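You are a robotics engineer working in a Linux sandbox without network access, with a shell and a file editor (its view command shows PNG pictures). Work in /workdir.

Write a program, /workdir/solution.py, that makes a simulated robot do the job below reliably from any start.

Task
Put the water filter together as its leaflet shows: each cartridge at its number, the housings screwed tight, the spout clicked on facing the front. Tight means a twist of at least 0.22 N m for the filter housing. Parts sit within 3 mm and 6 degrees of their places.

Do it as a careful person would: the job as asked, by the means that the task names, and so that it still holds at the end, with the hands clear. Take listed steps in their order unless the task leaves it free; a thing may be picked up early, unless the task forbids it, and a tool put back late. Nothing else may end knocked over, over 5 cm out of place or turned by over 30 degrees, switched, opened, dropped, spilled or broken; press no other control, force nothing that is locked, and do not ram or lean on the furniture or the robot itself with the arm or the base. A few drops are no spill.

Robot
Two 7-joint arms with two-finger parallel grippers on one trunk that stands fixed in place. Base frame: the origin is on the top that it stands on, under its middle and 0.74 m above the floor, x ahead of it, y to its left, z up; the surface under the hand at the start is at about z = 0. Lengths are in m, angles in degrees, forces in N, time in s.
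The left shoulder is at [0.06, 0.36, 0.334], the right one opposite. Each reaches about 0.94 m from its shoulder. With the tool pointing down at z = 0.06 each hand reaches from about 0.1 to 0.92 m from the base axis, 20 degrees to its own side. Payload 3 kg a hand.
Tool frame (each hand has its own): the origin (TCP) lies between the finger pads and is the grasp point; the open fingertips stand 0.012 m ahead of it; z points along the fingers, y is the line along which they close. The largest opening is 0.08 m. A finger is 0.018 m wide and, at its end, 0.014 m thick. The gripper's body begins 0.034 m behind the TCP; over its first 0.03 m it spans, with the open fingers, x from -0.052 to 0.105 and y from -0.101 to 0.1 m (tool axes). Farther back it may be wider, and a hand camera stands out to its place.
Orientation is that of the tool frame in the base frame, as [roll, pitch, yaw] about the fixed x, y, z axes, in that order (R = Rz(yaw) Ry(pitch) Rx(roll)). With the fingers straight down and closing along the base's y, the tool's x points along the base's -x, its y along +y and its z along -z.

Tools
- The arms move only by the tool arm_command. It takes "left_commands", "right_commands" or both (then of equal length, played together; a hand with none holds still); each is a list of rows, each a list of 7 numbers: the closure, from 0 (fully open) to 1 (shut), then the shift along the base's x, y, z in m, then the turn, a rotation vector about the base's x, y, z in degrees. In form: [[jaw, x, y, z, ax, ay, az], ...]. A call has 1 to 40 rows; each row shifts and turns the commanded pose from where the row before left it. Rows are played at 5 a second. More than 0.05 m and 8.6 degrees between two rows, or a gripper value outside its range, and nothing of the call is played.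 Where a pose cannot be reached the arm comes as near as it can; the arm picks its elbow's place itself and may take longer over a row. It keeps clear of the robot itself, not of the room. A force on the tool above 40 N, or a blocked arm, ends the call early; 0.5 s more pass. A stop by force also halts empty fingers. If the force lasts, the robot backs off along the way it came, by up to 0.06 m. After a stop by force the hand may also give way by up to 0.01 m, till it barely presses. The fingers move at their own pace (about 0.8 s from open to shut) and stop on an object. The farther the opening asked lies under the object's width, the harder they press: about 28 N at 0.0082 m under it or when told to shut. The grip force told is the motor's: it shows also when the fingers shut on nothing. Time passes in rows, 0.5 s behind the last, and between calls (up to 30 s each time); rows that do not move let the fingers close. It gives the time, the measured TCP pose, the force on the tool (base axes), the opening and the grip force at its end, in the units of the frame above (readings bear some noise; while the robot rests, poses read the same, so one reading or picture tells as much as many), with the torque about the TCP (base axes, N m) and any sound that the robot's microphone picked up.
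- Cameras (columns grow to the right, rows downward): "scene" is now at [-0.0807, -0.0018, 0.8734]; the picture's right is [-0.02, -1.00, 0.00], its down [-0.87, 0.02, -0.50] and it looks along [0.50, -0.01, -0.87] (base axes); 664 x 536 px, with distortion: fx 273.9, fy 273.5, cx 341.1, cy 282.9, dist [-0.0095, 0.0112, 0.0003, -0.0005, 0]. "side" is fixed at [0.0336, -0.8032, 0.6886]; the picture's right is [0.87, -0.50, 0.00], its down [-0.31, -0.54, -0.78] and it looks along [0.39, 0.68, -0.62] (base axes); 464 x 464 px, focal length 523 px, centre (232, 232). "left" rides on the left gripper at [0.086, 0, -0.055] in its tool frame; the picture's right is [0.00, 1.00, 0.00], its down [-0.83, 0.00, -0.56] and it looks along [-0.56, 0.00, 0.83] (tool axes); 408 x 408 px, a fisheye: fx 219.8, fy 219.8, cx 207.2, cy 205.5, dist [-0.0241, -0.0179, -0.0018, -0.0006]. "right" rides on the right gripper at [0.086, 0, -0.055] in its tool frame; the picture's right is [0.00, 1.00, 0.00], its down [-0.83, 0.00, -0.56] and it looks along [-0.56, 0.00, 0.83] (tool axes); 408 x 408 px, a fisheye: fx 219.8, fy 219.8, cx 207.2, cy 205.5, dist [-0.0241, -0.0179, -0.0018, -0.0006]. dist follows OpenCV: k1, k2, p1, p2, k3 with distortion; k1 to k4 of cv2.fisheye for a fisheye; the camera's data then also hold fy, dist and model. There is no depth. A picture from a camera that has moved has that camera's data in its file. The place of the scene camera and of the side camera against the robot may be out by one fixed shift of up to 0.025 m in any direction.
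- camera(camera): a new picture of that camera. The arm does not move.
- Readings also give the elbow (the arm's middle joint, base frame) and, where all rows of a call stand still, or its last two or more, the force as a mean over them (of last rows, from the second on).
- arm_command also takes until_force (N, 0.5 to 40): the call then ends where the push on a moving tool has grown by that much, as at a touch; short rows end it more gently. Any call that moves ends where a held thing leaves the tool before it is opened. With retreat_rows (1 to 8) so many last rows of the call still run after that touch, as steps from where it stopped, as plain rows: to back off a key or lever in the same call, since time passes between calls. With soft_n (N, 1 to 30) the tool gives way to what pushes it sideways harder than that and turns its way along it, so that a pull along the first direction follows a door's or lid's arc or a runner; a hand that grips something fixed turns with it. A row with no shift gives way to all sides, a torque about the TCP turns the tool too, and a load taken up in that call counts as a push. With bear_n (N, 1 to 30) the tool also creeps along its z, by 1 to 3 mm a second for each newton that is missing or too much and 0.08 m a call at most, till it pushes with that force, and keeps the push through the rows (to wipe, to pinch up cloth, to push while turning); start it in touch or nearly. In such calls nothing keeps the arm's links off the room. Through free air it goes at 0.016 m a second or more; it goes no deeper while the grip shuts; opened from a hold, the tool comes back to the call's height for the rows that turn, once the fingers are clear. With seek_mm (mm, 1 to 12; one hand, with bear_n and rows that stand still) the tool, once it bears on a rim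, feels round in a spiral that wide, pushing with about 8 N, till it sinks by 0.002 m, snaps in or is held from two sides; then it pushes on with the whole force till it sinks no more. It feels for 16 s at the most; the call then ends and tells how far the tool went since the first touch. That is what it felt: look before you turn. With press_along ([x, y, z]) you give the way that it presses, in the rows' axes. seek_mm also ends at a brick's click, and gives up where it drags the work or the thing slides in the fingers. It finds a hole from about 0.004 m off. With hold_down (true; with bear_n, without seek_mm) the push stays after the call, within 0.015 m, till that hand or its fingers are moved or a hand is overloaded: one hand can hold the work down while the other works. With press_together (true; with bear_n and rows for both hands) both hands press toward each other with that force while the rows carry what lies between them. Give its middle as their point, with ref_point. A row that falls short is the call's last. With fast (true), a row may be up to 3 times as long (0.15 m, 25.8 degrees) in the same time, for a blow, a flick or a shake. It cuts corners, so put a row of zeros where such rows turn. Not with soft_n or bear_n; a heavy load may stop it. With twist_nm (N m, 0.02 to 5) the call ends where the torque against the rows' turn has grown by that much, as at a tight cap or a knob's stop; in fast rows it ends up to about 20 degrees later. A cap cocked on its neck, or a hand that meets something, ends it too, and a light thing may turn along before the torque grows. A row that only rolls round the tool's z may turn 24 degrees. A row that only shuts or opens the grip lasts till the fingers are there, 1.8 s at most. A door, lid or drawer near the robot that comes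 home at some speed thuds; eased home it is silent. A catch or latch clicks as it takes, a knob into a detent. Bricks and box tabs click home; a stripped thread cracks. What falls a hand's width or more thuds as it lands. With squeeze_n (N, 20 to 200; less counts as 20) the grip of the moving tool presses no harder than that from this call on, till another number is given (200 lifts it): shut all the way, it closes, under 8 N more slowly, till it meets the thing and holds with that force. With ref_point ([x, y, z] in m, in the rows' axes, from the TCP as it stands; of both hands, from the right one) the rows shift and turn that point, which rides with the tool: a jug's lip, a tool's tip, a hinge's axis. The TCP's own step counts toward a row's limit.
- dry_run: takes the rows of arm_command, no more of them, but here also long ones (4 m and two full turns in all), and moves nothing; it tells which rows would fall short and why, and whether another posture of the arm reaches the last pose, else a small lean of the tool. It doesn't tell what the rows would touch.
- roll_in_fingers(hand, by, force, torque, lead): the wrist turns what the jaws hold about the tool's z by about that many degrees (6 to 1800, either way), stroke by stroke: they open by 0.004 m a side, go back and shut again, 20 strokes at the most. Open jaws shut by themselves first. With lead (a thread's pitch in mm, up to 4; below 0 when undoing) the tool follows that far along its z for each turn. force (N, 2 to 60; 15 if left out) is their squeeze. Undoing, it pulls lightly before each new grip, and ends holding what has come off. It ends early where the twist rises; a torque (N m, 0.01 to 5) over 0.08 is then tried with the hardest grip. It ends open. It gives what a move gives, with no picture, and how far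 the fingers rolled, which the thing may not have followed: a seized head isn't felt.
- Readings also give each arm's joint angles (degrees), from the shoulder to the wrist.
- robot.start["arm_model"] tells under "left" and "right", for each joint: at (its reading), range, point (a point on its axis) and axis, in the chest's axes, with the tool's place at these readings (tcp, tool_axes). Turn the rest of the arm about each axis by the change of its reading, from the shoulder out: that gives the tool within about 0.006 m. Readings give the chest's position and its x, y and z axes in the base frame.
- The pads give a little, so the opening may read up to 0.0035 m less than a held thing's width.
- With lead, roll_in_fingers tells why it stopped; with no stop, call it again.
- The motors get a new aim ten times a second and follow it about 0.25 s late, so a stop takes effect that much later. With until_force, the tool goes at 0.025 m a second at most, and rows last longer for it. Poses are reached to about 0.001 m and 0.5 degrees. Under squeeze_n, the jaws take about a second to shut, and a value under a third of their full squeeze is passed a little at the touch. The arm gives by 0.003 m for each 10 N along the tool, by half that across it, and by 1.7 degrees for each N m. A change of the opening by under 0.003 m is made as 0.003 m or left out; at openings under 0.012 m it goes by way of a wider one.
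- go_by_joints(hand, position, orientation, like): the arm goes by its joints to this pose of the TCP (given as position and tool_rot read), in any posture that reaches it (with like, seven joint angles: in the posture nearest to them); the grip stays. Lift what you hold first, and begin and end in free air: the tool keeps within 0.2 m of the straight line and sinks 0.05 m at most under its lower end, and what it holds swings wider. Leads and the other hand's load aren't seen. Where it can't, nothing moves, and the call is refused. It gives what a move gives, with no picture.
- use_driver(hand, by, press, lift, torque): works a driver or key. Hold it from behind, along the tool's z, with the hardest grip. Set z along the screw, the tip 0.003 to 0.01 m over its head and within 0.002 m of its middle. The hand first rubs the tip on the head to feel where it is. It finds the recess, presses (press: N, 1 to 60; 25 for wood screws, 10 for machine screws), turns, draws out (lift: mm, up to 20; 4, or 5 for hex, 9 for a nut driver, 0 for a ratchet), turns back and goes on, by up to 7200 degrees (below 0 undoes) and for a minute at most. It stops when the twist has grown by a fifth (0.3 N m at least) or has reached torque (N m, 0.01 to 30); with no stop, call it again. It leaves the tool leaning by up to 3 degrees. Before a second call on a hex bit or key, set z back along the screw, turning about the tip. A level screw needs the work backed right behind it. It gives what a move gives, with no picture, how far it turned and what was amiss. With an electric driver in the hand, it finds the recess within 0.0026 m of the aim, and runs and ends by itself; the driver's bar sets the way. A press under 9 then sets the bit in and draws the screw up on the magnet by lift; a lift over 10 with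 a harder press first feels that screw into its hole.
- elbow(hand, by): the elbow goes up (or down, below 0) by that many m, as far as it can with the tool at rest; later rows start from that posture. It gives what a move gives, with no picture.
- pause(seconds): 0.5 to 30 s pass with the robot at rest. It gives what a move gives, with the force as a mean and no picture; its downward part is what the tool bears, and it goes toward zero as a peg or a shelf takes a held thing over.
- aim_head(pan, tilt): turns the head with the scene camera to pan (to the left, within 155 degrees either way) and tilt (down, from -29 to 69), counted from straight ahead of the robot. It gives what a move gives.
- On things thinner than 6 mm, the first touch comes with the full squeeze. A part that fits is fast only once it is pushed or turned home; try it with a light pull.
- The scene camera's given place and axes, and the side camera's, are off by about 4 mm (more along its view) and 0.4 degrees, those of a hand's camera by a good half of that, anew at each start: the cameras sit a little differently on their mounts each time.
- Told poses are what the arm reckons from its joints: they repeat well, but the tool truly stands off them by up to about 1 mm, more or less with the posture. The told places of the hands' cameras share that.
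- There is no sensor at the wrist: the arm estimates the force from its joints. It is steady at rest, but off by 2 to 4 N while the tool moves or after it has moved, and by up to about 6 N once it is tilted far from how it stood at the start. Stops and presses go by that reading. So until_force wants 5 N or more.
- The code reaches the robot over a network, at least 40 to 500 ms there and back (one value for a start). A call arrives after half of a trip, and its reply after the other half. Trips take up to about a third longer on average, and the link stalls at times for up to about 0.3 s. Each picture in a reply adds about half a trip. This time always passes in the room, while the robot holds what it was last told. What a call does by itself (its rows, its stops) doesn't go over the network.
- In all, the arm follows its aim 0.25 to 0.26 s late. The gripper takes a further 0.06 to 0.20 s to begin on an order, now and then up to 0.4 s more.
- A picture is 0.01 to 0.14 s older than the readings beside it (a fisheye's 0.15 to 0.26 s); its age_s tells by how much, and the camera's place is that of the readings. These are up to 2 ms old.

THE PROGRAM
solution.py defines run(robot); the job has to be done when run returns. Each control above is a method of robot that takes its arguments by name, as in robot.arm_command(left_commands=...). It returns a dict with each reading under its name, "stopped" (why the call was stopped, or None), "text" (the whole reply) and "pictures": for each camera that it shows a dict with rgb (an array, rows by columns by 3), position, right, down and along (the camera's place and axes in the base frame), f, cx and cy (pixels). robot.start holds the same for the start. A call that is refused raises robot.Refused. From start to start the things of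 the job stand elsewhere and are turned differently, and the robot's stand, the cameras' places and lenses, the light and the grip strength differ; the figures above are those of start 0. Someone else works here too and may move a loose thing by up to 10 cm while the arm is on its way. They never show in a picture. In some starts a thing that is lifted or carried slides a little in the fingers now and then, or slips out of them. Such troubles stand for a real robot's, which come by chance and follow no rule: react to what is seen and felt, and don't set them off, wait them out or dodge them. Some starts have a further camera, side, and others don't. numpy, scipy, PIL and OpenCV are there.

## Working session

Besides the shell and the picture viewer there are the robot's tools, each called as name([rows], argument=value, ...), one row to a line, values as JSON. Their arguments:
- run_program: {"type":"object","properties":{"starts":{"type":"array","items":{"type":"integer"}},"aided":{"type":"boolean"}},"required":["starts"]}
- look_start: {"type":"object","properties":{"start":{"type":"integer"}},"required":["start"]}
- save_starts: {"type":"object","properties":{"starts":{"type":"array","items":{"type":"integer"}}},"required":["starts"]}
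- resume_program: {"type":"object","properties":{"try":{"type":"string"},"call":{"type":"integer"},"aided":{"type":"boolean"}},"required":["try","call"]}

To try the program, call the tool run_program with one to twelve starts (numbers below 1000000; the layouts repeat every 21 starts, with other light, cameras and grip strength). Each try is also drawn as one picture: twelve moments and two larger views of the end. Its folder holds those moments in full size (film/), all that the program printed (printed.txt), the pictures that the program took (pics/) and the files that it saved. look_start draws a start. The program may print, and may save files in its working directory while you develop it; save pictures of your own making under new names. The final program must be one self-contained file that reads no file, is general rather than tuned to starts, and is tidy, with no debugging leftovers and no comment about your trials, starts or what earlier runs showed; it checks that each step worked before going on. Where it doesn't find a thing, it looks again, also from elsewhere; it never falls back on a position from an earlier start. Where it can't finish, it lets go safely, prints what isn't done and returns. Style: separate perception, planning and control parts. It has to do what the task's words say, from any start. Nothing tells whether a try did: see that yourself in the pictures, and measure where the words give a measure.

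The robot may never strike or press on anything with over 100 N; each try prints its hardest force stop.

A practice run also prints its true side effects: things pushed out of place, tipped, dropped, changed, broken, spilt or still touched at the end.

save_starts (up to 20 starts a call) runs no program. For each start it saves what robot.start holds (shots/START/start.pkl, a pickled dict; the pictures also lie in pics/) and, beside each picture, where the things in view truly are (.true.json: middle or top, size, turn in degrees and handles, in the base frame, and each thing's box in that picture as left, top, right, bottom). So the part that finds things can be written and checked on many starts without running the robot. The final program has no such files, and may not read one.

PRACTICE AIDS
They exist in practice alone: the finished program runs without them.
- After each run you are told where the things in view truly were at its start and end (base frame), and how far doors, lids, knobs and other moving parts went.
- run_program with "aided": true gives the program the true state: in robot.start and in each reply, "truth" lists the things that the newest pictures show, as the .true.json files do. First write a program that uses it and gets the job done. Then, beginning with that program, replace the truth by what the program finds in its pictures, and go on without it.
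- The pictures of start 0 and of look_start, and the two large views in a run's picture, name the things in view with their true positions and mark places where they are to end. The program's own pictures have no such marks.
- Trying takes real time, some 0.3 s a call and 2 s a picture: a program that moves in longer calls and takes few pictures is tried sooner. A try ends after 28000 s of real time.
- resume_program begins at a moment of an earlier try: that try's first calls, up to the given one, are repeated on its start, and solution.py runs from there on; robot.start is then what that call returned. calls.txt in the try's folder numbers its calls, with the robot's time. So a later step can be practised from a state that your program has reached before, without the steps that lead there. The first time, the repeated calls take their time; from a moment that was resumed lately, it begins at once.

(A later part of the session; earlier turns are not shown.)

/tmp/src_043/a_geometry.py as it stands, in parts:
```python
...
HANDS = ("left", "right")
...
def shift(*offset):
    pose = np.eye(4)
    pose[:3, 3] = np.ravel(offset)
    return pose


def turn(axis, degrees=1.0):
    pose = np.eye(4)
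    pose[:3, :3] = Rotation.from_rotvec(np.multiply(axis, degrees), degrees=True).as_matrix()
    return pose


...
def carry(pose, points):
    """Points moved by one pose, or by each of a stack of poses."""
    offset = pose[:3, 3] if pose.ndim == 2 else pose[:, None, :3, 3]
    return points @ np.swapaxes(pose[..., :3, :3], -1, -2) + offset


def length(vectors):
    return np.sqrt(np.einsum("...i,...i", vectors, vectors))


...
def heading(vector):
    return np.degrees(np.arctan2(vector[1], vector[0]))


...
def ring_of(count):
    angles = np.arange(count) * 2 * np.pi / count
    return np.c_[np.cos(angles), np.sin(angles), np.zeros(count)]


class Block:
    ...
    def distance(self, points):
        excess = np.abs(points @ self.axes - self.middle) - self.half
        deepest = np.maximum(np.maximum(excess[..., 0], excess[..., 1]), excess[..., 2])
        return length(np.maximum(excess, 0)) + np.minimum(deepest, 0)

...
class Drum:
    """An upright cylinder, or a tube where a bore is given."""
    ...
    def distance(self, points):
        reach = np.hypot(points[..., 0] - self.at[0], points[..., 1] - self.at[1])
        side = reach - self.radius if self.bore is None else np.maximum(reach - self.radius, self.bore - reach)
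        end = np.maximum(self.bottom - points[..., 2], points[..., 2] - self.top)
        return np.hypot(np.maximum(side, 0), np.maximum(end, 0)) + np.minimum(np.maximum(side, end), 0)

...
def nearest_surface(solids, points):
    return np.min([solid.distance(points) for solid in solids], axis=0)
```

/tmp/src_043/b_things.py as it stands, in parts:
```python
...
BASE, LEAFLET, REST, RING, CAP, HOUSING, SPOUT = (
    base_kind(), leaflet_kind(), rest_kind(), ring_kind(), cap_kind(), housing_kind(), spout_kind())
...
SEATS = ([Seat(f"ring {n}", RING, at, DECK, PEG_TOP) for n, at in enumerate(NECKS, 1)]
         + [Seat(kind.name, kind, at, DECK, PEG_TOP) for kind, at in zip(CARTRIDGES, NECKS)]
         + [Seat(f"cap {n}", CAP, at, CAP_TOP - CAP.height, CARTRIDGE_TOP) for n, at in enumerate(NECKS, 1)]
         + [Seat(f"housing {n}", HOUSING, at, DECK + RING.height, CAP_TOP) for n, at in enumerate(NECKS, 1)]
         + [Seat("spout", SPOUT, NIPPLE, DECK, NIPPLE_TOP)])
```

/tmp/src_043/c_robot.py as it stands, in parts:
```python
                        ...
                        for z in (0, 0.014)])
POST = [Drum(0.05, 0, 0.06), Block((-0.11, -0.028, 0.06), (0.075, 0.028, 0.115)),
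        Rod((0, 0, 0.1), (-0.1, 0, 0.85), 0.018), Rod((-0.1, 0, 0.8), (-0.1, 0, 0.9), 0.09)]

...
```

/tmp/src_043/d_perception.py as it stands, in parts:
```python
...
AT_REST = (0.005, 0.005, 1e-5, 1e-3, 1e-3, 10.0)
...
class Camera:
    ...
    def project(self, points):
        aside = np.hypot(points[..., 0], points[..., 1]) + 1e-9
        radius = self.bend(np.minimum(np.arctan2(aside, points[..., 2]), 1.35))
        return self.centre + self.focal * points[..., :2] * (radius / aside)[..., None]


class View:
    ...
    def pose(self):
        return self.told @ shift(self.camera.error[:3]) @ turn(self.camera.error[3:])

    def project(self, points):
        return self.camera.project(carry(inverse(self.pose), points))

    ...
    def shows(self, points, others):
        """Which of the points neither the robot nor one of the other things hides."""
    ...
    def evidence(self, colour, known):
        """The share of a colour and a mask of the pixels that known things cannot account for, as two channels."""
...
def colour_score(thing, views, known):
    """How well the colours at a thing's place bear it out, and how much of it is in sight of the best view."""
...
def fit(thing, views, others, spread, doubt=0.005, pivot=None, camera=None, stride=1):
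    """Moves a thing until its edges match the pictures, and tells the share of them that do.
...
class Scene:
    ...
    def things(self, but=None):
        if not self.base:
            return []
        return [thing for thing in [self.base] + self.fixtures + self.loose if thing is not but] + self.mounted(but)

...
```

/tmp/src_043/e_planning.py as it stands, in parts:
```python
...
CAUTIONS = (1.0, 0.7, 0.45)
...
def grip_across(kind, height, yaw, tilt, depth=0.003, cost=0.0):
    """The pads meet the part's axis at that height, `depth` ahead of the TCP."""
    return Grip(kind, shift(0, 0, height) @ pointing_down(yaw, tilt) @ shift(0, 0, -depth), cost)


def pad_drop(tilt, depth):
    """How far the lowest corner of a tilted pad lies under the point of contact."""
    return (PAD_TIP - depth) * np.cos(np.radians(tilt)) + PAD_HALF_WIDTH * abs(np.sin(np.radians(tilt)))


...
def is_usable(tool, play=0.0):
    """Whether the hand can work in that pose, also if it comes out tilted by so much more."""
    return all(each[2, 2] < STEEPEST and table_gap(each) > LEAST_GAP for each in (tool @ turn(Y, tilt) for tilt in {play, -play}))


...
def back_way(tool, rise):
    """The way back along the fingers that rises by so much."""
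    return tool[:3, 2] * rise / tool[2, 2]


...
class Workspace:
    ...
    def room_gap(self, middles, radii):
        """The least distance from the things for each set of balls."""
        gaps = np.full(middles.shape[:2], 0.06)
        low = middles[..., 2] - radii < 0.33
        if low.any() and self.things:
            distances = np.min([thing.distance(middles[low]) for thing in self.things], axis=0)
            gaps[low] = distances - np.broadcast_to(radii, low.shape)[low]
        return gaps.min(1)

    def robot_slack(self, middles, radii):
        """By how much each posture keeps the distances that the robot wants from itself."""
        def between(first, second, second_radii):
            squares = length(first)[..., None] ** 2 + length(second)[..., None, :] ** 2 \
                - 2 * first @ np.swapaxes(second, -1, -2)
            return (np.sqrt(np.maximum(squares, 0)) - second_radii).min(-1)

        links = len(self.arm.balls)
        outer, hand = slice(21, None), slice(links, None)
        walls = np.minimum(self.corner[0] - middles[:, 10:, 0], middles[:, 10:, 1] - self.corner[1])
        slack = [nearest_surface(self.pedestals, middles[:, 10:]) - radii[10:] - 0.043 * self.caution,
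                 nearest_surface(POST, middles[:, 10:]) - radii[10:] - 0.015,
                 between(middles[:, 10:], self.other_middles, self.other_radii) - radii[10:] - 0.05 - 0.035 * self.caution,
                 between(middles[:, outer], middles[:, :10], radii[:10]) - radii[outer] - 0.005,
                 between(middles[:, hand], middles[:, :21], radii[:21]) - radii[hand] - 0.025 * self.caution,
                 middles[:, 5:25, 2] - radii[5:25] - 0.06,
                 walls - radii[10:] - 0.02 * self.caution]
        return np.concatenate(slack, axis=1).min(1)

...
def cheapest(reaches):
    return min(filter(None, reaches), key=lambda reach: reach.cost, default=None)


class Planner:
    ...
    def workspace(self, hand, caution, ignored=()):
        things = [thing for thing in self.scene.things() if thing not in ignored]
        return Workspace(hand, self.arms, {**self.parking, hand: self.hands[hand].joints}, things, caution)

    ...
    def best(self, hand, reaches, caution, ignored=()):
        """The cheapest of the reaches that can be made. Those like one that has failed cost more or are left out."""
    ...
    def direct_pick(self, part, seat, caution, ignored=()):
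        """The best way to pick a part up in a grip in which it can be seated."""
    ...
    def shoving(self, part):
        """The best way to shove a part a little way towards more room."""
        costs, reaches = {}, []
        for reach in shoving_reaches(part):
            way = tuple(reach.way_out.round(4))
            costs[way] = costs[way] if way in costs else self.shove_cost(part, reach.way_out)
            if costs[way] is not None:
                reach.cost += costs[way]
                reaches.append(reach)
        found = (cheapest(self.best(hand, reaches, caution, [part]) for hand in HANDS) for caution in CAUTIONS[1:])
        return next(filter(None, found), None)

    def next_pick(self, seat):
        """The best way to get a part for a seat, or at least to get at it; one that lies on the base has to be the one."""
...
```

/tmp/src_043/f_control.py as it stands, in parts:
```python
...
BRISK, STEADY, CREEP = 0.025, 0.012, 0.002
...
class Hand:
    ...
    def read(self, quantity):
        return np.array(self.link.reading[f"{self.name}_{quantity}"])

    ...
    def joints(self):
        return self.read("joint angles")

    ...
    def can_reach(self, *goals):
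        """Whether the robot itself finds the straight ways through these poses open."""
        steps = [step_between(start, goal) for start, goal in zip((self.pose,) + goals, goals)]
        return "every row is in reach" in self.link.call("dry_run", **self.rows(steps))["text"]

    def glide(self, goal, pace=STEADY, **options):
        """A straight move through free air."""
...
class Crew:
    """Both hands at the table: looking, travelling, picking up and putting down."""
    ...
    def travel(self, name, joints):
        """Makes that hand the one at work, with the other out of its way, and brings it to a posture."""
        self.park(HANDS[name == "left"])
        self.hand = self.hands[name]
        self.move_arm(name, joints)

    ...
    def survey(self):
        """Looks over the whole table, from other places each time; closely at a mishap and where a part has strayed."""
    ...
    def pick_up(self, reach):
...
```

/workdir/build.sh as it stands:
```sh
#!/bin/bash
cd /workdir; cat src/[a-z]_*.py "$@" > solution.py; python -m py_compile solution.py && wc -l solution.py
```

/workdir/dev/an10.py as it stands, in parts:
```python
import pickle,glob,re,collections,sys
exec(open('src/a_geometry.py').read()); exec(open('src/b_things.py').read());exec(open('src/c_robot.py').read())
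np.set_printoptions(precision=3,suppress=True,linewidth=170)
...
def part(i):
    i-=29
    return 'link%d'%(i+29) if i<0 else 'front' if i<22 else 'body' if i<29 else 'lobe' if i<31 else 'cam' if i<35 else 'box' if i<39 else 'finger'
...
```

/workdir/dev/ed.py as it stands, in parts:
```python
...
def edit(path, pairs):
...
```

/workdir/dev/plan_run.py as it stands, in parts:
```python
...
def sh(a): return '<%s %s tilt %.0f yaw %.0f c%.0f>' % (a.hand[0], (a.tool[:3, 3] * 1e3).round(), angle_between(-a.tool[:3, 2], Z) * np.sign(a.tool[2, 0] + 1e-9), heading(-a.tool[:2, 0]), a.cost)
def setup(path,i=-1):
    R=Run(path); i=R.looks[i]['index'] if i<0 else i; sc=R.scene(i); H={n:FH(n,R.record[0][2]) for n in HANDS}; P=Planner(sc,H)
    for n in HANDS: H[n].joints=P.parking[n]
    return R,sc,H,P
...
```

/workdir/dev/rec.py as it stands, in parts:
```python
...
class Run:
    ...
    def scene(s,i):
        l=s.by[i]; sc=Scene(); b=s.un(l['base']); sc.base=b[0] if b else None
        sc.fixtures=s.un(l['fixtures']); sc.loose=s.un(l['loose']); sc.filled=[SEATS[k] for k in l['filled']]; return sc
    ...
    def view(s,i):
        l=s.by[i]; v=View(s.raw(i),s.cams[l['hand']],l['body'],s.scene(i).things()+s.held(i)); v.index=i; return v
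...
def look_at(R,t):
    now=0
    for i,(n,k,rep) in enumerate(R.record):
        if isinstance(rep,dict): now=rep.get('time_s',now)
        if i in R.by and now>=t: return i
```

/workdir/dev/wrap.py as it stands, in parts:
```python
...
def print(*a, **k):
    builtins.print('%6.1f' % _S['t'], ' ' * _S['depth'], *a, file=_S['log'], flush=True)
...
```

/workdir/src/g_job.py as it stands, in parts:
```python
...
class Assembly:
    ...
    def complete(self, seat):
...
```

View /workdir/v/a.png

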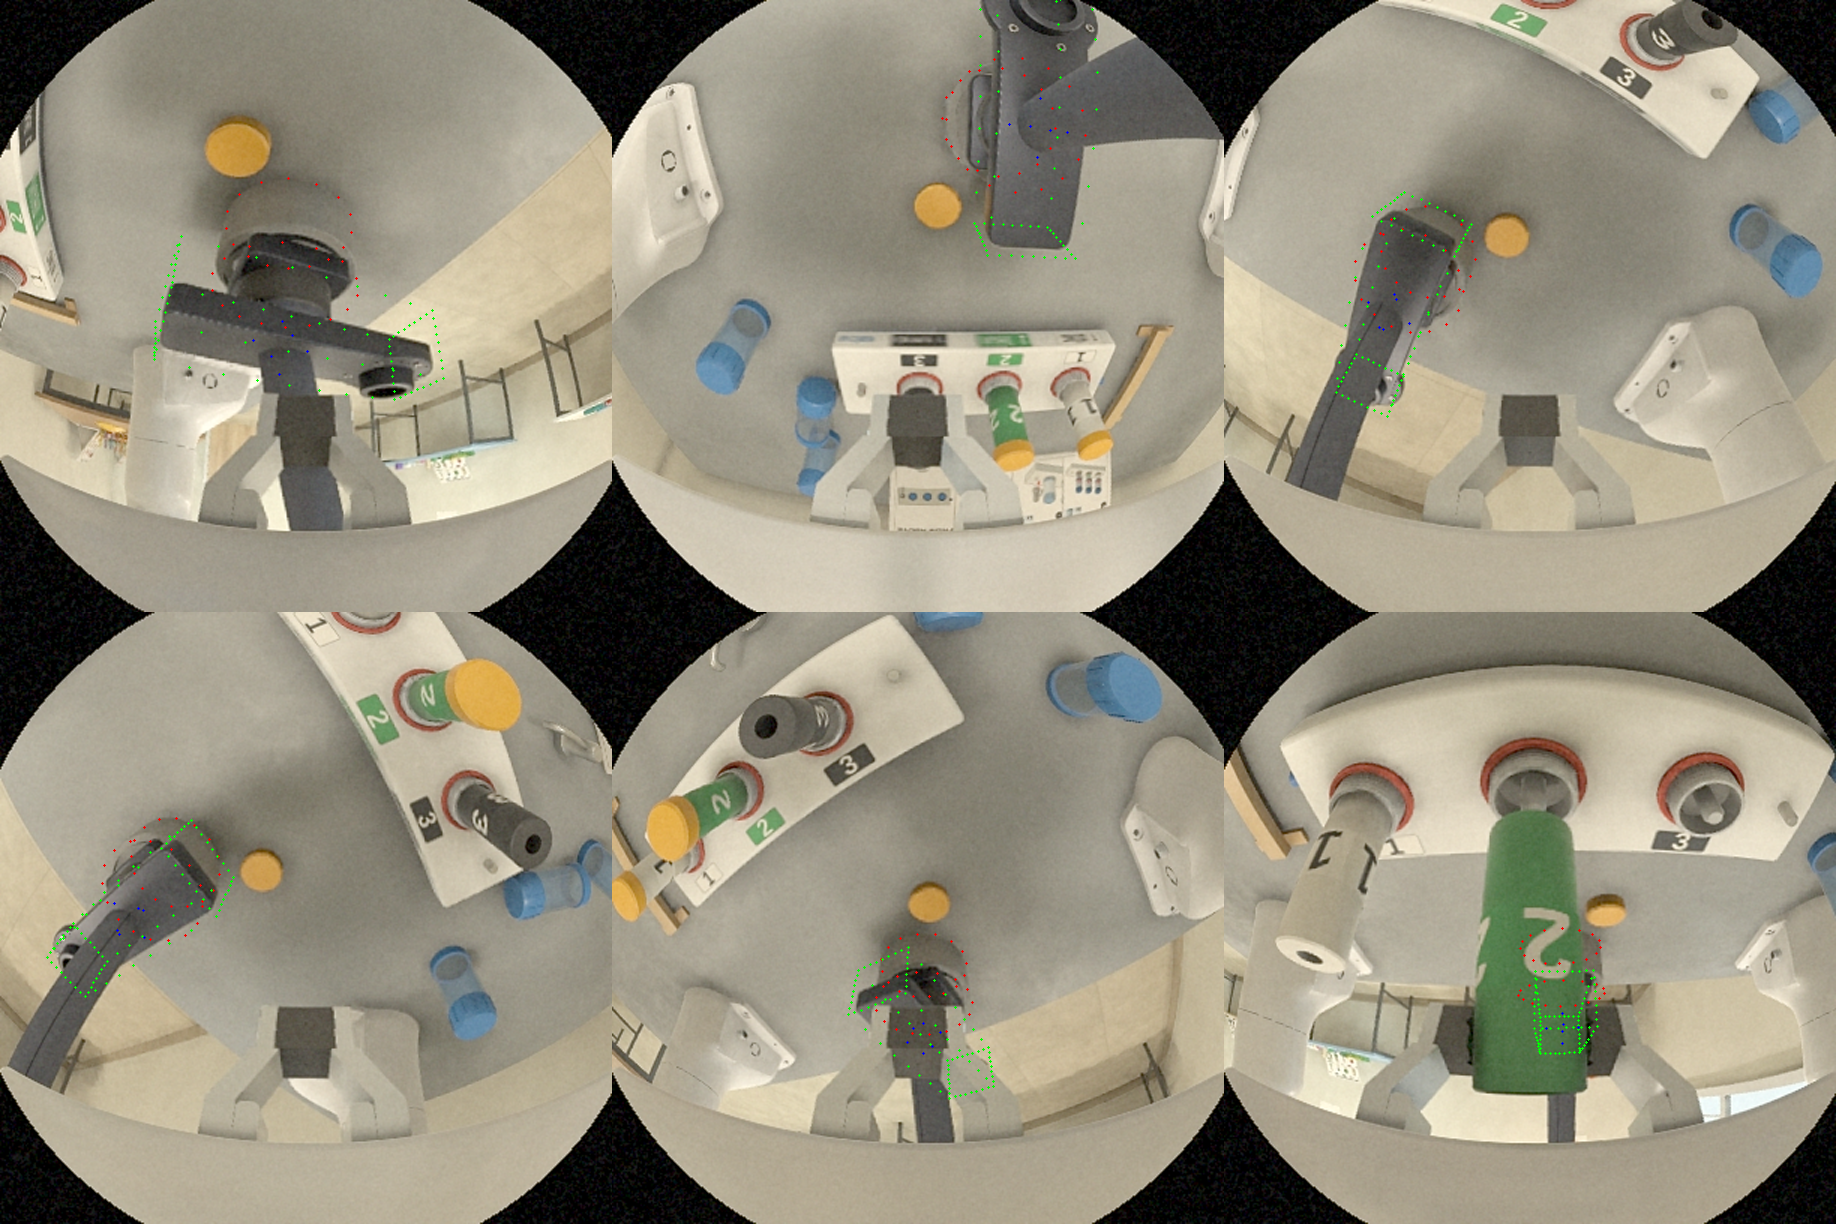

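```bash
cd /workdir; cat > dev/q40.py <<'E'
import sys; A=sys.argv[1:]; sys.argv=sys.argv[:1]
exec(open('/workdir/dev/plan_run.py').read())
run='runs/043_start20'; R=Run(run)
ims=[]
def box(lo,hi):
    out=[]
    for a in range(3):
        b,c=[k for k in range(3) if k!=a]
        for u in (lo[b],hi[b]):
            for w in (lo[c],hi[c]):
                p=np.zeros((30,3)); p[:,a]=np.linspace(lo[a],hi[a],30); p[:,b]=u; p[:,c]=w; out.append(p)
    return np.vstack(out)
def circ(r,z,x=0): return ring_of(50)*r+(x,0,z)
M=eval(A[0])
for i in (504,514,387,473):
    l=R.by[i]; v=R.view(i); im=R.record[i][2]['pictures'][l['hand']]['rgb'].copy(); S=4
    c=v.project(np.array([[0.0,0,0.08]]))[0]; x0,y0=int(np.clip(c[0]-110,0,408-220)),int(np.clip(c[1]-90,0,408-170))
    im=cv2.resize((255*(im[y0:y0+170,x0:x0+220]/255.)**0.5).astype(np.uint8),None,fx=S,fy=S,interpolation=cv2.INTER_CUBIC)
    for s,col in zip(M,((255,0,0),(0,255,0),(0,0,255),(255,255,0),(255,0,255),(0,255,255))):
        for p in v.project(s): cv2.circle(im,tuple(((p-(x0,y0)+0.5)*S-0.5).round().astype(int)),1,col,-1)
    ims.append(im)
from PIL import Image
Image.fromarray(np.vstack([np.hstack(ims[:2]),np.hstack(ims[2:])])).save('v/a.png')
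E
OPENBLAS_NUM_THREADS=1 timeout 500 python3 dev/q40.py "[box((-0.11,-0.022,0.09),(0.07,0.022,0.105)),np.vstack([circ(0.048,0),circ(0.048,0.045)])]"
```

```text
(no output)
```

View /workdir/v/a.png

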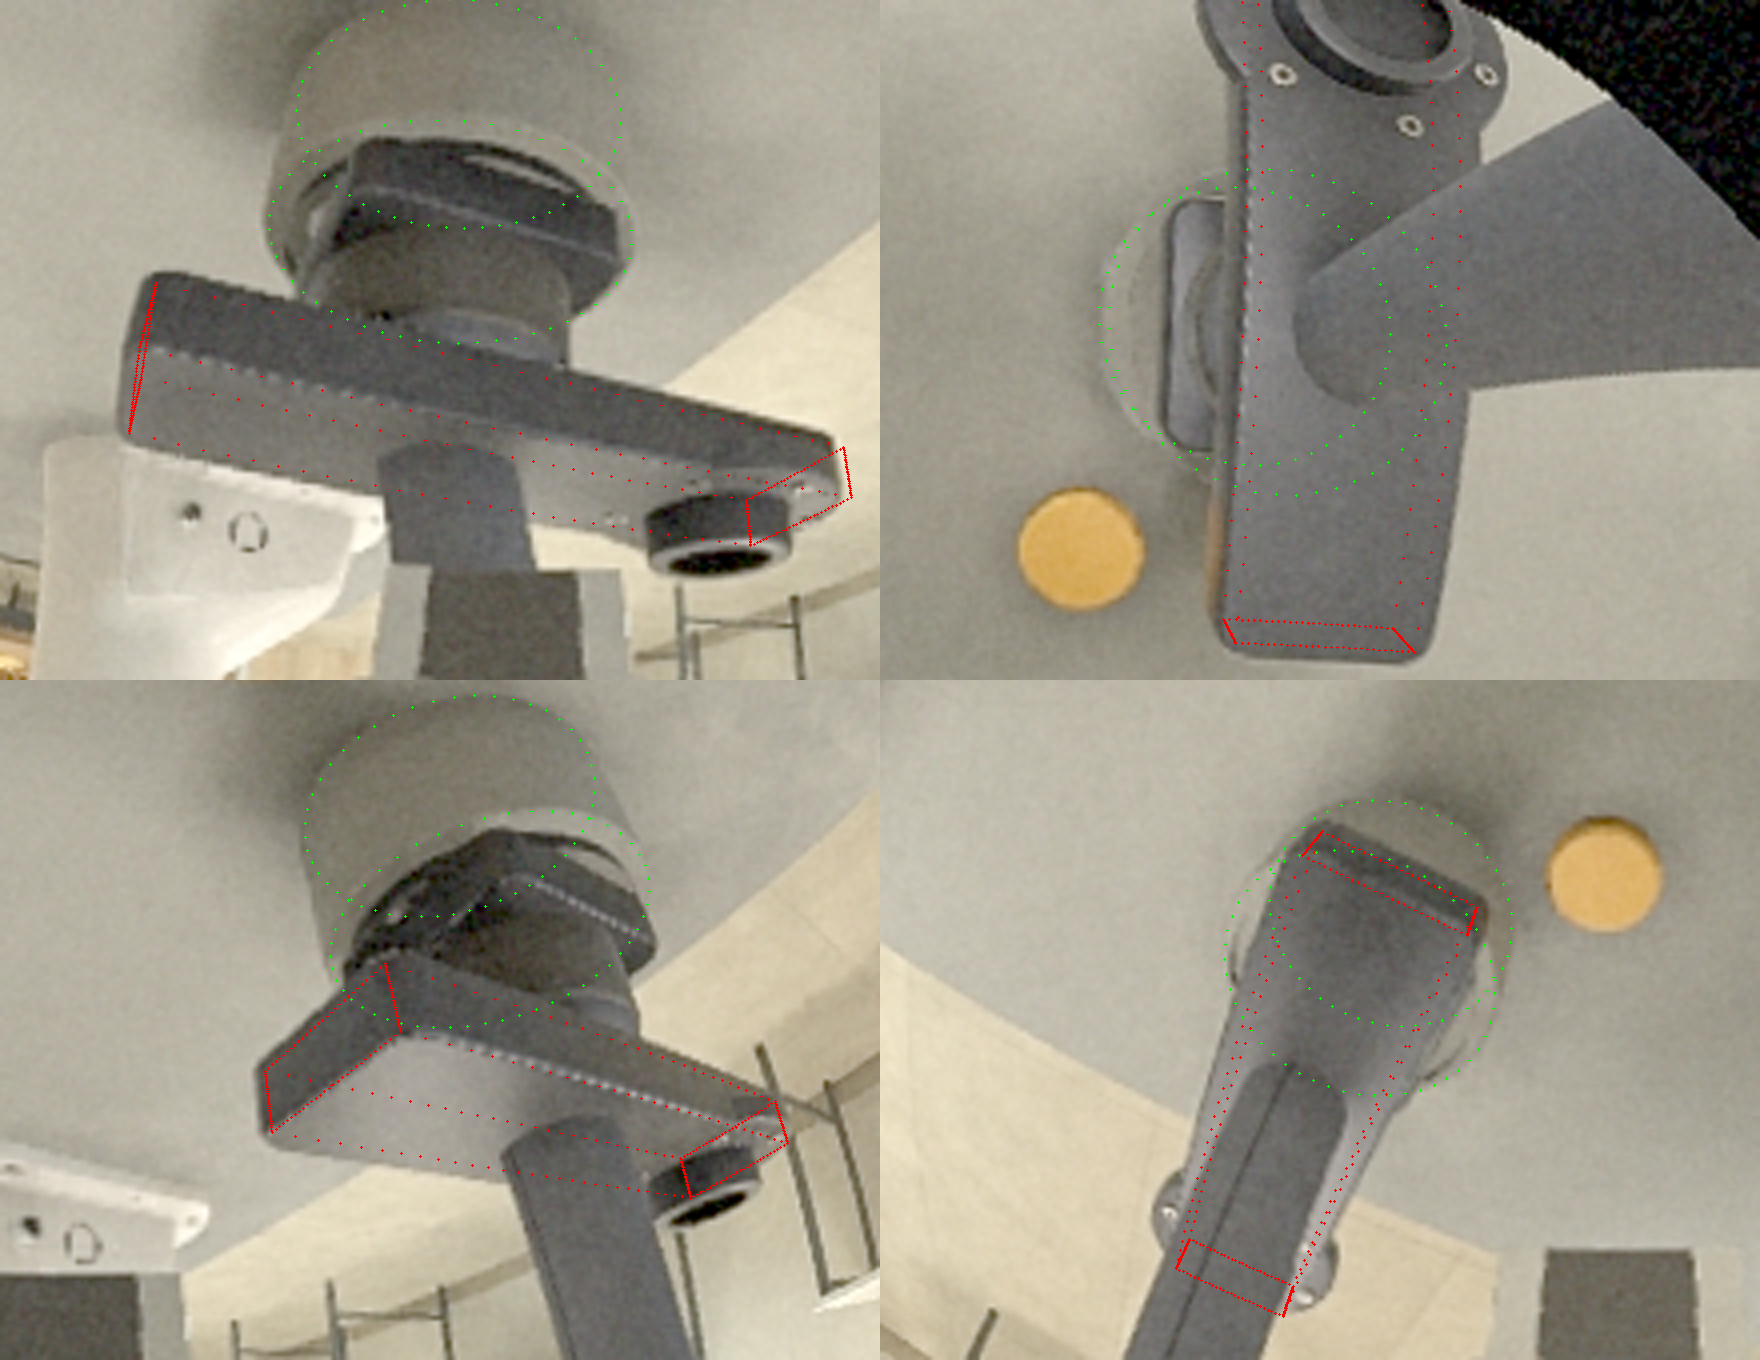

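```bash
cd /workdir; cat > /tmp/e.py <<'E'
exec(open('/workdir/dev/ed.py').read())
edit('src/c_robot.py',[
('''POST = [Drum(0.05, 0, 0.06), Block((-0.11, -0.028, 0.06), (0.075, 0.028, 0.115)),
''','''POST = [Drum(0.049, 0, 0.06), Drum(0.03, 0, 0.09), Block((-0.11, -0.025, 0.086), (0.073, 0.025, 0.108)),
'''),
])
edit('src/e_planning.py',[
('''nearest_surface(POST, middles[:, 10:]) - radii[10:] - 0.015,''','''nearest_surface(POST, middles[:, 10:]) - radii[10:] - 0.015 * self.caution,'''),
])
E
python3 /tmp/e.py; OPENBLAS_NUM_THREADS=1 timeout 500 python3 dev/q38.py; grep -n "621\.\|620\.\|61[0-9]\." runs/043_start20/calls.txt | tail -4 | cut -c1-150
```

```text
[ 0.097 -0.042  0.007] 8
left 11
   tilt  28 yaw   15 room 30 post 11 coarse 9 slack 2 armroom 36 [ 46.  26.  33. 147.  56.  17.  36.]
   tilt  48 yaw  -75 room 7 post 9 coarse 9 slack -10 armroom 34 [-76. -41. 158. 115.  19.  76.  -7.]
   tilt  48 yaw  -90 room 7 post 12 coarse 12 slack -35 armroom 57 [-26. -94. 104. 110.  63. 111. -50.]
   tilt  48 yaw  -60 room 5 post 7 coarse 7 slack 0 armroom -3 [ 32.  52.  45. 118. -20.  73.  35.]
   tilt  38 yaw  -90 room 17 post 4 coarse 9 slack -14 armroom 60 [101.  34. -14. 124.   6.  61.  -9.]
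   tilt  38 yaw   30 room 4 post 10 coarse 8 slack 1 armroom -53 [  38.   45.   16.  133. -110.  -28. -170.]
   tilt -28 yaw  135 room 4 post 8 coarse 7 slack 1 armroom 17 [  25.   41.   48.  136.  -25.   44. -131.]
   tilt -28 yaw  120 room 4 post 6 coarse 7 slack 1 armroom 60 [  99.   28.  -17.  133.   25.   49. -178.]
   tilt -28 yaw  105 room 4 post 5 coarse 7 slack 1 armroom 60 [ 105.   30.  -20.  132.   19.   49. -186.]
   tilt  38 yaw    0 room 4 post 3 coarse 3 slack -4 armroom 9 [ 47.  28.  26. 142.  46.  35.  28.]
   tilt  38 yaw  -75 room 10 post 2 coarse 2 slack -5 armroom 60 [ 97.  33. -14. 124.  14.  62.  -3.]
right 9
   tilt  28 yaw   15 room 30 post 11 coarse 9 slack 2 armroom 36 [-159.  -27. -134.  158.    7.   21.   44.]
   tilt  48 yaw  -75 room 7 post 9 coarse 9 slack 2 armroom 29 [ -9.  48.  53. 160. 159.  28. -57.]
   tilt  48 yaw  -60 room 5 post 7 coarse 7 slack 0 armroom 35 [ 49.  20.  18. 162. 130.  44.  -6.]
   tilt  38 yaw   30 room 4 post 10 coarse 8 slack 1 armroom 9 [ 16.  35.  47. 149.  -7.  39.  41.]
   tilt -28 yaw  135 room 4 post 8 coarse 7 slack 1 armroom 24 [ -48.   94.   51.  162. -119.   56.  -20.]
   tilt -28 yaw  120 room 4 post 6 coarse 7 slack 1 armroom -3 [ 159.  -63. -128.  158. -133.   25.   31.]
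   tilt -28 yaw  105 room 4 post 5 coarse 7 slack 1 armroom -2 [ 159.  -62. -125.  160. -144.   32.   56.]
   tilt  38 yaw    0 room 4 post 3 coarse 3 slack -4 armroom 9 [-14.  56.  55. 155. -46.  29.  87.]
   tilt  38 yaw  -75 room 10 post 2 coarse 2 slack -5 armroom 37 [ 29.  23.  40. 160. 159.  29. -21.]
361:361 615.9 s arm_command
362:362 617.8 s arm_command
363:363 620.2 s arm_command
364:364 621.5 s arm_command
```

```bash
cd /workdir; cat dev/sub.py | head -30; cat > dev/q41.py <<'E'
import sys; A=sys.argv[1:]; sys.argv=sys.argv[:1]
exec(open('/workdir/dev/plan_run.py').read())
run='runs/043_start20'; R=Run(run); i=look_at(R,625); del R
R,sc,H,P=setup(run,i); part=[p for p in sc.loose if p.kind is CAP][0]
sp=P.workspace('left',0.45,[part])
res=[]
for tilt in range(-30,50,3):
  g=grip_across(CAP, 0.0025 + pad_drop(tilt, 0.0065), 0, tilt, 0.0065)
  for yaw in range(0,360,5):
    tool=part.pose@turn(Z,yaw)@g.tool
    if not is_usable(tool): continue
    for name,way in (('back',back_way(tool,0.15)),):
        pts=carry(tool,g.hand_balls[:,:3])+np.outer(np.linspace(0,1,12),way)[:,None]
        post=(nearest_surface(POST,pts)-g.hand_balls[:,3]).min(); room=sp.room_gap(pts,g.hand_balls[:,3]).min()
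        res.append((min(post,room),post,room,tilt,heading(-tool[:2,0]),name))
for r in sorted(res,reverse=True)[:25]: print('%.0f post %.0f room %.0f tilt %d yaw %.0f %s'%(r[0]*1e3,r[1]*1e3,r[2]*1e3,*r[3:]))
E
OPENBLAS_NUM_THREADS=1 timeout 500 python3 dev/q41.py
```

```text
import glob
def sub(old, new, count=1):
    hits=[p for p in sorted(glob.glob('/workdir/src/[a-z]_*.py')) if old in open(p).read()]
    assert len(hits)==1, (hits, old)
    s=open(hits[0]).read(); assert count!=1 or s.count(old)==1, ('ambiguous', old); open(hits[0],'w').write(s.replace(old,new))
def between(start, end, new):
    hits=[p for p in sorted(glob.glob('/workdir/src/[a-z]_*.py')) if start in open(p).read()]
    assert len(hits)==1, (hits, start)
    s=open(hits[0]).read(); assert s.count(start)==1,('ambiguous',start); i=s.index(start); j=s.index(end,i+len(start)) if end else len(s)
    open(hits[0],'w').write(s[:i]+new+s[j:])
13 post 13 room 15 tilt 33 yaw 20 back
12 post 12 room 25 tilt 30 yaw 20 back
12 post 12 room 16 tilt 48 yaw -90 back
11 post 11 room 25 tilt 30 yaw 15 back
11 post 11 room 34 tilt 27 yaw 15 back
11 post 11 room 12 tilt 48 yaw -85 back
11 post 11 room 15 tilt 33 yaw 15 back
10 post 10 room 16 tilt 45 yaw -90 back
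9 post 9 room 42 tilt 24 yaw 15 back
9 post 9 room 12 tilt 45 yaw -85 back
9 post 9 room 15 tilt 33 yaw 25 back
9 post 10 room 9 tilt 48 yaw -80 back
8 post 8 room 10 tilt 45 yaw -80 back
8 post 8 room 13 tilt 42 yaw -85 back
8 post 8 room 48 tilt 18 yaw 10 back
8 post 8 room 33 tilt 27 yaw 20 back
8 post 8 room 9 tilt 36 yaw 10 back
7 post 7 room 46 tilt 21 yaw 10 back
7 post 7 room 16 tilt 42 yaw -90 back
7 post 7 room 8 tilt 36 yaw 30 back
7 post 7 room 43 tilt 24 yaw 10 back
7 post 7 room 18 tilt 33 yaw 10 back
7 post 9 room 7 tilt 48 yaw -75 back
7 post 7 room 8 tilt 45 yaw -75 back
7 post 7 room 36 tilt 27 yaw 10 back
```

```bash
cd /workdir; cat > /tmp/e.py <<'E'
exec(open('/workdir/dev/ed.py').read())
edit('src/e_planning.py',[
('''        """The least distance from the things for each set of balls."""
''','''        """The least distance from the things, and from the foot of the head's post, for each set of balls."""
'''),
('''        if low.any() and self.things:
            distances = np.min([thing.distance(middles[low]) for thing in self.things], axis=0)
            gaps[low] = distances - np.broadcast_to(radii, low.shape)[low]
''','''        if low.any():
            gaps[low] = nearest_surface(self.things + POST, middles[low]) - np.broadcast_to(radii, low.shape)[low]
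'''),
('''        found = (cheapest(self.best(hand, reaches, caution, [part]) for hand in HANDS) for caution in CAUTIONS[1:])
        return next(filter(None, found), None)
''','''        return cheapest(self.best(hand, reaches, CAUTIONS[-1], [part]) for hand in HANDS)
'''),
])
E
python3 /tmp/e.py; cat > dev/q42.py <<'E'
import sys; A=sys.argv[1:]; sys.argv=sys.argv[:1]
exec(open('/workdir/dev/plan_run.py').read())
run='runs/043_start20'; R=Run(run); i=look_at(R,625); del R
R,sc,H,P=setup(run,i); part=[p for p in sc.loose if p.kind is CAP][0]; seat=SEATS[8]
for at in eval(A[0]):
    part.pose=shift(*at,0); t0=time.time()
    try: r=P.next_pick(seat); print(at,'pick' if r.grip else 'shove',r.part.kind.name,sh(r),r.joints.round(),r.way_out.round(3),'%.0fs'%(time.time()-t0),flush=True)
    except Setback as e: print(at,e,'%.0fs'%(time.time()-t0)); continue
    if r.grip and len(A)>1:
        r=P.shoving(part); print('      shove',r and (sh(r),r.way_out.round(3)))
E
(OPENBLAS_NUM_THREADS=1 timeout 500 python3 dev/q42.py "[(0.097,-0.042),(0.095,-0.040),(0.099,-0.044),(0.094,-0.044),(0.102,-0.072),(0.058,-0.061)]" 1 > /tmp/p1.txt 2>&1 & OPENBLAS_NUM_THREADS=1 timeout 500 python3 dev/q42.py "[(0.1,0.0),(0.12,-0.02),(0.08,-0.06),(0.14,0.0),(0.16,0.0),(0.19,-0.05)]" > /tmp/p2.txt 2>&1; wait); cat /tmp/p1.txt /tmp/p2.txt
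```

```text
(0.097, -0.042) pick cap <r [100. -41.  17.] tilt 28 yaw 15 c397> [ 27.  -6.  36. 150.  28.  58.  27.] [0.077 0.021 0.15 ] 5s
      shove ('<l [139. -49.  18.] tilt -12 yaw 90 c1441>', array([-0.052, -0.03 ,  0.   ]))
(0.095, -0.04) shove cap <r [137. -47.  19.] tilt -25 yaw 90 c1616> [-100.   10.  154.  162. -126.  -12.   92.] [-0.052 -0.03   0.   ] 7s
(0.099, -0.044) pick cap <r [102. -43.  17.] tilt 28 yaw 15 c376> [ 27.  -6.  36. 150.  28.  58.  27.] [0.077 0.021 0.15 ] 3s
      shove ('<l [141. -51.  18.] tilt -12 yaw 90 c1383>', array([-0.052, -0.03 ,  0.   ]))
(0.094, -0.044) pick cap <r [ 97. -43.  17.] tilt 28 yaw 15 c394> [ 27.  -6.  36. 150.  28.  58.  27.] [0.077 0.021 0.15 ] 5s
      shove ('<l [136. -51.  18.] tilt -12 yaw 90 c1435>', array([-0.052, -0.03 ,  0.   ]))
(0.102, -0.072) pick cap <l [104. -72.  16.] tilt 15 yaw -0 c335> [ 25.   1.  51. 145.  22.  40.  58.] [ 0.04 -0.    0.15] 1s
      shove ('<r [ 102. -108.   18.] tilt -12 yaw 90 c915>', array([0.03 , 0.052, 0.   ]))
(0.058, -0.061) pick cap <r [ 62. -63.  17.] tilt 48 yaw -30 c595> [  2. -18.  30. 166.  51.  72.  23.] [ 0.144 -0.083  0.15 ] 1s
      shove ('<r [ 16. -68.  19.] tilt -25 yaw 90 c1062>', array([ 0.052, -0.03 ,  0.   ]))
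(0.1, 0.0) no cap is within reach 7s
(0.12, -0.02) pick cap <l [121. -21.  16.] tilt -15 yaw 120 c437> [  31.    3.   47.  141.    3.   51. -164.] [ 0.02  -0.035  0.15 ] 2s
(0.08, -0.06) pick cap <r [ 84. -60.  17.] tilt 38 yaw -0 c487> [ 26.  -6.  25. 152.  35.  64.  27.] [ 0.117 -0.     0.15 ] 1s
(0.14, 0.0) pick cap <l [140.   0.  15.] tilt 0 yaw -150 c276> [ 34. -17.  48. 161.  23.  33. -89.] [0.   0.   0.15] 3s
(0.16, 0.0) pick cap <l [160.  -0.  14.] tilt 0 yaw 165 c305> [  34.  -15.   45.  160.   20.   32. -135.] [ 0.   -0.    0.15] 1s
(0.19, -0.05) pick cap <l [188. -50.  16.] tilt 15 yaw -165 c450> [ 42.  -2.  39. 149. -23.  37. -65.] [-0.039 -0.01   0.15 ] 1s
```

```bash
cd /workdir; cat > dev/skip.py <<'E'


# ---------------------------------------------------------------- practice only: begin with so many seats filled
def _carry_out3(s):
    s.scene.filled += SEATS[:_FILLED]; s.done += SEATS[:_FILLED]
    for hand in s.crew.hands.values():
        hand.glide(shift(0, 0, max(0.38 - hand.pose[2, 3], 0)) @ hand.pose, BRISK)
    for seat in SEATS[_FILLED:_UNTIL]:
        s.complete(seat); s.done.append(seat)
_carry_out = _carry_out3
E
cat > /tmp/x.py <<'E'
_FILLED,_UNTIL=8,9
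_begin=Crew.begin
def _begin2(s,reach):
    _begin(s,reach)
    if reach.part:
        for d in (0,2,4,6,8,11,14,18,24,30):
            print('probe',d,s.hand.can_reach(shift(-d*0.0007,d*0.0007,0)@reach.tool))
Crew.begin=_begin2
E
sed -i 's/radii\[10:\] - 0.015 \* self.caution,/radii[10:] - 0.025 * self.caution + 0.008,/' src/e_planning.py; ./build.sh dev/wrap.py dev/skip.py /tmp/x.py
```

```text
2448 solution.py
```

resume_program(try="043_start20", call=364, aided=true)

```text
start 20: the program ran to its end; ended at 621 s after 0 calls; force stops 0; side effects: none; picture: runs/044_start20/film.png
truly, at the start (base frame, m): sealing ring middle [0.247, 0.25, 0.021], turned -92.0 degrees; sediment cartridge middle [0.368, 0.379, 0.048], turned -92.0 degrees; end cap middle [0.258, -0.478, 0.007], turned 96.0 degrees; sealing ring middle [0.319, 0.247, 0.021], turned -92.0 degrees; carbon cartridge middle [0.166, 0.204, 0.048], turned -47.0 degrees; end cap middle [0.342, -0.321, 0.007], turned -70.0 degrees; sealing ring middle [0.39, 0.245, 0.021], turned -92.0 degrees; block cartridge middle [0.288, 0.43, 0.048], turned -174.0 degrees; end cap middle [0.097, -0.042, 0.007], turned 162.0 degrees; filter housing middle [0.204, -0.268, 0.052], turned -103.0 degrees; filter housing middle [0.344, -0.21, 0.026], turned 162.0 degrees; filter housing middle [0.441, -0.221, 0.052], turned -80.0 degrees; filter spout middle [0.406, -0.05, 0.031], turned -126.0 degrees; filter leaflet middle [0.6, 0.089, 0.133], turned -92.0 degrees; seal rest middle [0.319, 0.247, 0.009], turned -92.0 degrees; water filter base middle [0.27, 0.007, 0.03], turned -90.0 degrees
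truly, at the end (base frame, m): sealing ring middle [0.271, -0.068, 0.041], turned -56.0 degrees; sediment cartridge middle [0.27, 0.112, 0.086], turned -137.0 degrees; end cap middle [0.27, 0.022, 0.132], turned 140.0 degrees; sealing ring middle [0.271, 0.022, 0.041], turned -171.0 degrees; carbon cartridge middle [0.27, 0.022, 0.086], turned 25.0 degrees; end cap middle [0.271, 0.112, 0.132], turned 6.0 degrees; sealing ring middle [0.27, 0.112, 0.041], turned -153.0 degrees; block cartridge middle [0.412, 0.372, 0.048], turned 160.0 degrees; end cap middle [0.097, -0.042, 0.007], turned 162.0 degrees; filter housing middle [0.204, -0.268, 0.052], turned -103.0 degrees; filter housing middle [0.344, -0.21, 0.026], turned 162.0 degrees; filter housing middle [0.441, -0.221, 0.052], turned -80.0 degrees; filter spout middle [0.406, -0.05, 0.031], turned -126.0 degrees; water filter base middle [0.27, 0.007, 0.03], turned -90.0 degrees; seal rest middle [0.318, 0.248, 0.009], turned -92.0 degrees; filter leaflet middle [0.6, 0.089, 0.133], turned -92.0 degrees
```

```bash
cd /workdir; tail -5 runs/044_start20/log.txt | cut -c1-200; cat > /tmp/x.py <<'E'
def _carry_out3(s):
    for hand in s.crew.hands.values():
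        hand.glide(shift(0, 0, max(0.38 - hand.pose[2, 3], 0)) @ hand.pose, BRISK)
    s.crew.survey(); s.scene.filled += SEATS[:8]
    part=min((p for p in s.scene.loose if p.kind is CAP),key=lambda p:length(p.middle))
    reach=next(filter(None,(s.planner.direct_pick(part,SEATS[8],c) for c in CAUTIONS)))
    s.crew.pick_up(reach); s.scene.filled.clear()
_carry_out = _carry_out3
_begin=Crew.begin
def _begin2(s,reach):
    s.reach=reach; s.travel(reach.hand,reach.joints)
    if reach.part:
        for d in (0,2,4,6,8,11,14,18,24,30):
            print('probe',d,s.hand.can_reach(shift(-d*0.0007,d*0.0007,0)@reach.tool))
    _begin(s,reach)
Crew.begin=_begin2
E
./build.sh dev/wrap.py /tmp/x.py
```

```text
  File "solution.py", line 1880, in __init__
    self.cameras = {name: Camera(robot.start["pictures"][name]) for name in HANDS}
                                 ~~~~~~~~~~~~~~~~~~~~~~~^^^^^^
KeyError: 'left'

2446 solution.py
```

run_program(starts=[20], aided=true)

```text
start 20: the program ran to its end; ended at 76 s after 39 calls; force stops 0; side effects: none; picture: runs/045_start20/film.png
truly, at the start (base frame, m): sealing ring middle [0.247, 0.25, 0.021], turned -92.0 degrees; sediment cartridge middle [0.368, 0.379, 0.048], turned -92.0 degrees; end cap middle [0.258, -0.478, 0.007], turned 96.0 degrees; sealing ring middle [0.319, 0.247, 0.021], turned -92.0 degrees; carbon cartridge middle [0.166, 0.204, 0.048], turned -47.0 degrees; end cap middle [0.342, -0.321, 0.007], turned -70.0 degrees; sealing ring middle [0.39, 0.245, 0.021], turned -92.0 degrees; block cartridge middle [0.288, 0.43, 0.048], turned -174.0 degrees; end cap middle [0.097, -0.042, 0.007], turned 162.0 degrees; filter housing middle [0.204, -0.268, 0.052], turned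 -103.0 degrees; filter housing middle [0.344, -0.21, 0.026], turned 162.0 degrees; filter housing middle [0.441, -0.221, 0.052], turned -80.0 degrees; filter spout middle [0.406, -0.05, 0.031], turned -126.0 degrees; filter leaflet middle [0.6, 0.089, 0.133], turned -92.0 degrees; seal rest middle [0.319, 0.247, 0.009], turned -92.0 degrees; water filter base middle [0.27, 0.007, 0.03], turned -90.0 degrees
truly, at the end (base frame, m): sealing ring middle [0.247, 0.25, 0.021], turned -92.0 degrees; sediment cartridge middle [0.368, 0.379, 0.048], turned -92.0 degrees; end cap middle [0.258, -0.478, 0.007], turned 96.0 degrees; sealing ring middle [0.319, 0.247, 0.021], turned -92.0 degrees; carbon cartridge middle [0.166, 0.204, 0.048], turned -47.0 degrees; end cap middle [0.342, -0.321, 0.007], turned -70.0 degrees; sealing ring middle [0.39, 0.245, 0.021], turned -92.0 degrees; block cartridge middle [0.288, 0.43, 0.048], turned -174.0 degrees; end cap middle [0.097, -0.042, 0.007], turned 162.0 degrees; filter housing middle [0.204, -0.268, 0.052], turned -103.0 degrees; filter housing middle [0.344, -0.21, 0.026], turned 162.0 degrees; filter housing middle [0.441, -0.221, 0.052], turned -80.0 degrees; filter spout middle [0.406, -0.05, 0.031], turned -126.0 degrees; seal rest middle [0.319, 0.247, 0.009], turned -92.0 degrees
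```

```bash
cd /workdir; sed -n '/pick_up/,$p' runs/045_start20/log.txt | cut -c1-330
```

```text
  36.6  > pick_up <right [ 99.8 -41.1  17.3] tilt 28 yaw 15 cost 367 q [ 44.  -5.  19. 150.  26.  57.  29.]>
  68.2   . #24 arm r 1 x [0. 0. 0. 0. 0. 0.]  -> [270.2 -68.3 190.1] [179.9  -0.1 146. ] F [-0.2 -0.1  1.2] Mz -0.07 gap 57.1 0.1  
  70.2   . #25 go_ r   -> [176.7 -19.9 167.2] [-179.8  -28.1 -165. ] F [0.1 0.2 2.7] Mz 0.04 gap 57.1 0.1  
  70.2   probe 0 True
  70.2   probe 2 True
  70.2   probe 4 True
  70.2   probe 6 True
  70.2   probe 8 True
  70.2   probe 11 True
  70.2   probe 14 True
  70.2   probe 18 True
  70.2   probe 24 True
  70.2   probe 30 True
  73.0   . #36 go_ r   -> [176.9 -20.1 167.1] [-179.8  -28.1 -165.1] F [-0.1  0.3  2.5] Mz 0.04 gap 57.1 0.0  
  73.0   . #38 cam r
  73.0  Stopped: Lost('the cap is no longer where it was')
  73.0  > finish 
  76.0   . #39 go_ r   -> [ 459.9 -420.5  360.1] [ 179.9  -22.2 -179.9] F [-0.1  0.2  1.9] Mz 0.0 gap 57.1 0.1  
  76.0  Not done: ring 1, ring 2, ring 3, cartridge 1, cartridge 2, cartridge 3, cap 1, cap 2, cap 3, housing 1, housing 2, housing 3, spout
```

```bash
cd /workdir; cat > dev/q43.py <<'E'
import sys; A=sys.argv[1:]; sys.argv=sys.argv[:1]
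exec(open('/workdir/dev/plan_run.py').read())
R=Run('runs/045_start20'); i=38; v=R.view(i); sc=R.scene(i); part=min((p for p in sc.loose if p.kind is CAP),key=lambda p:length(p.middle))
others=sc.things(but=part)
print(v.pose[:3,3], colour_score(part,[v],others), fit(part,[v],others,AT_REST,0.004)[1], v.shows(carry(part.pose,CAP.flesh),others), v.shows(carry(part.pose,CAP.flesh),[]))
im=R.record[i][2]['pictures']['right']['rgb']; ev=v.evidence('orange',others)
from PIL import Image
Image.fromarray(np.hstack([im,(np.dstack([ev[...,0],ev[...,1]*0.5,v.open*0.5])*255).astype(np.uint8)])).save('v/a.png')
E
OPENBLAS_NUM_THREADS=1 timeout 500 python3 dev/q43.py
```

```text
[ 0.13  -0.031  0.255] (np.float32(0.06924808), np.float64(1.0)) 0.9372128794657896 [ True  True  True  True  True  True  True  True  True  True  True  True  True  True] [ True  True  True  True  True  True  True  True  True  True  True  True  True  True]
```

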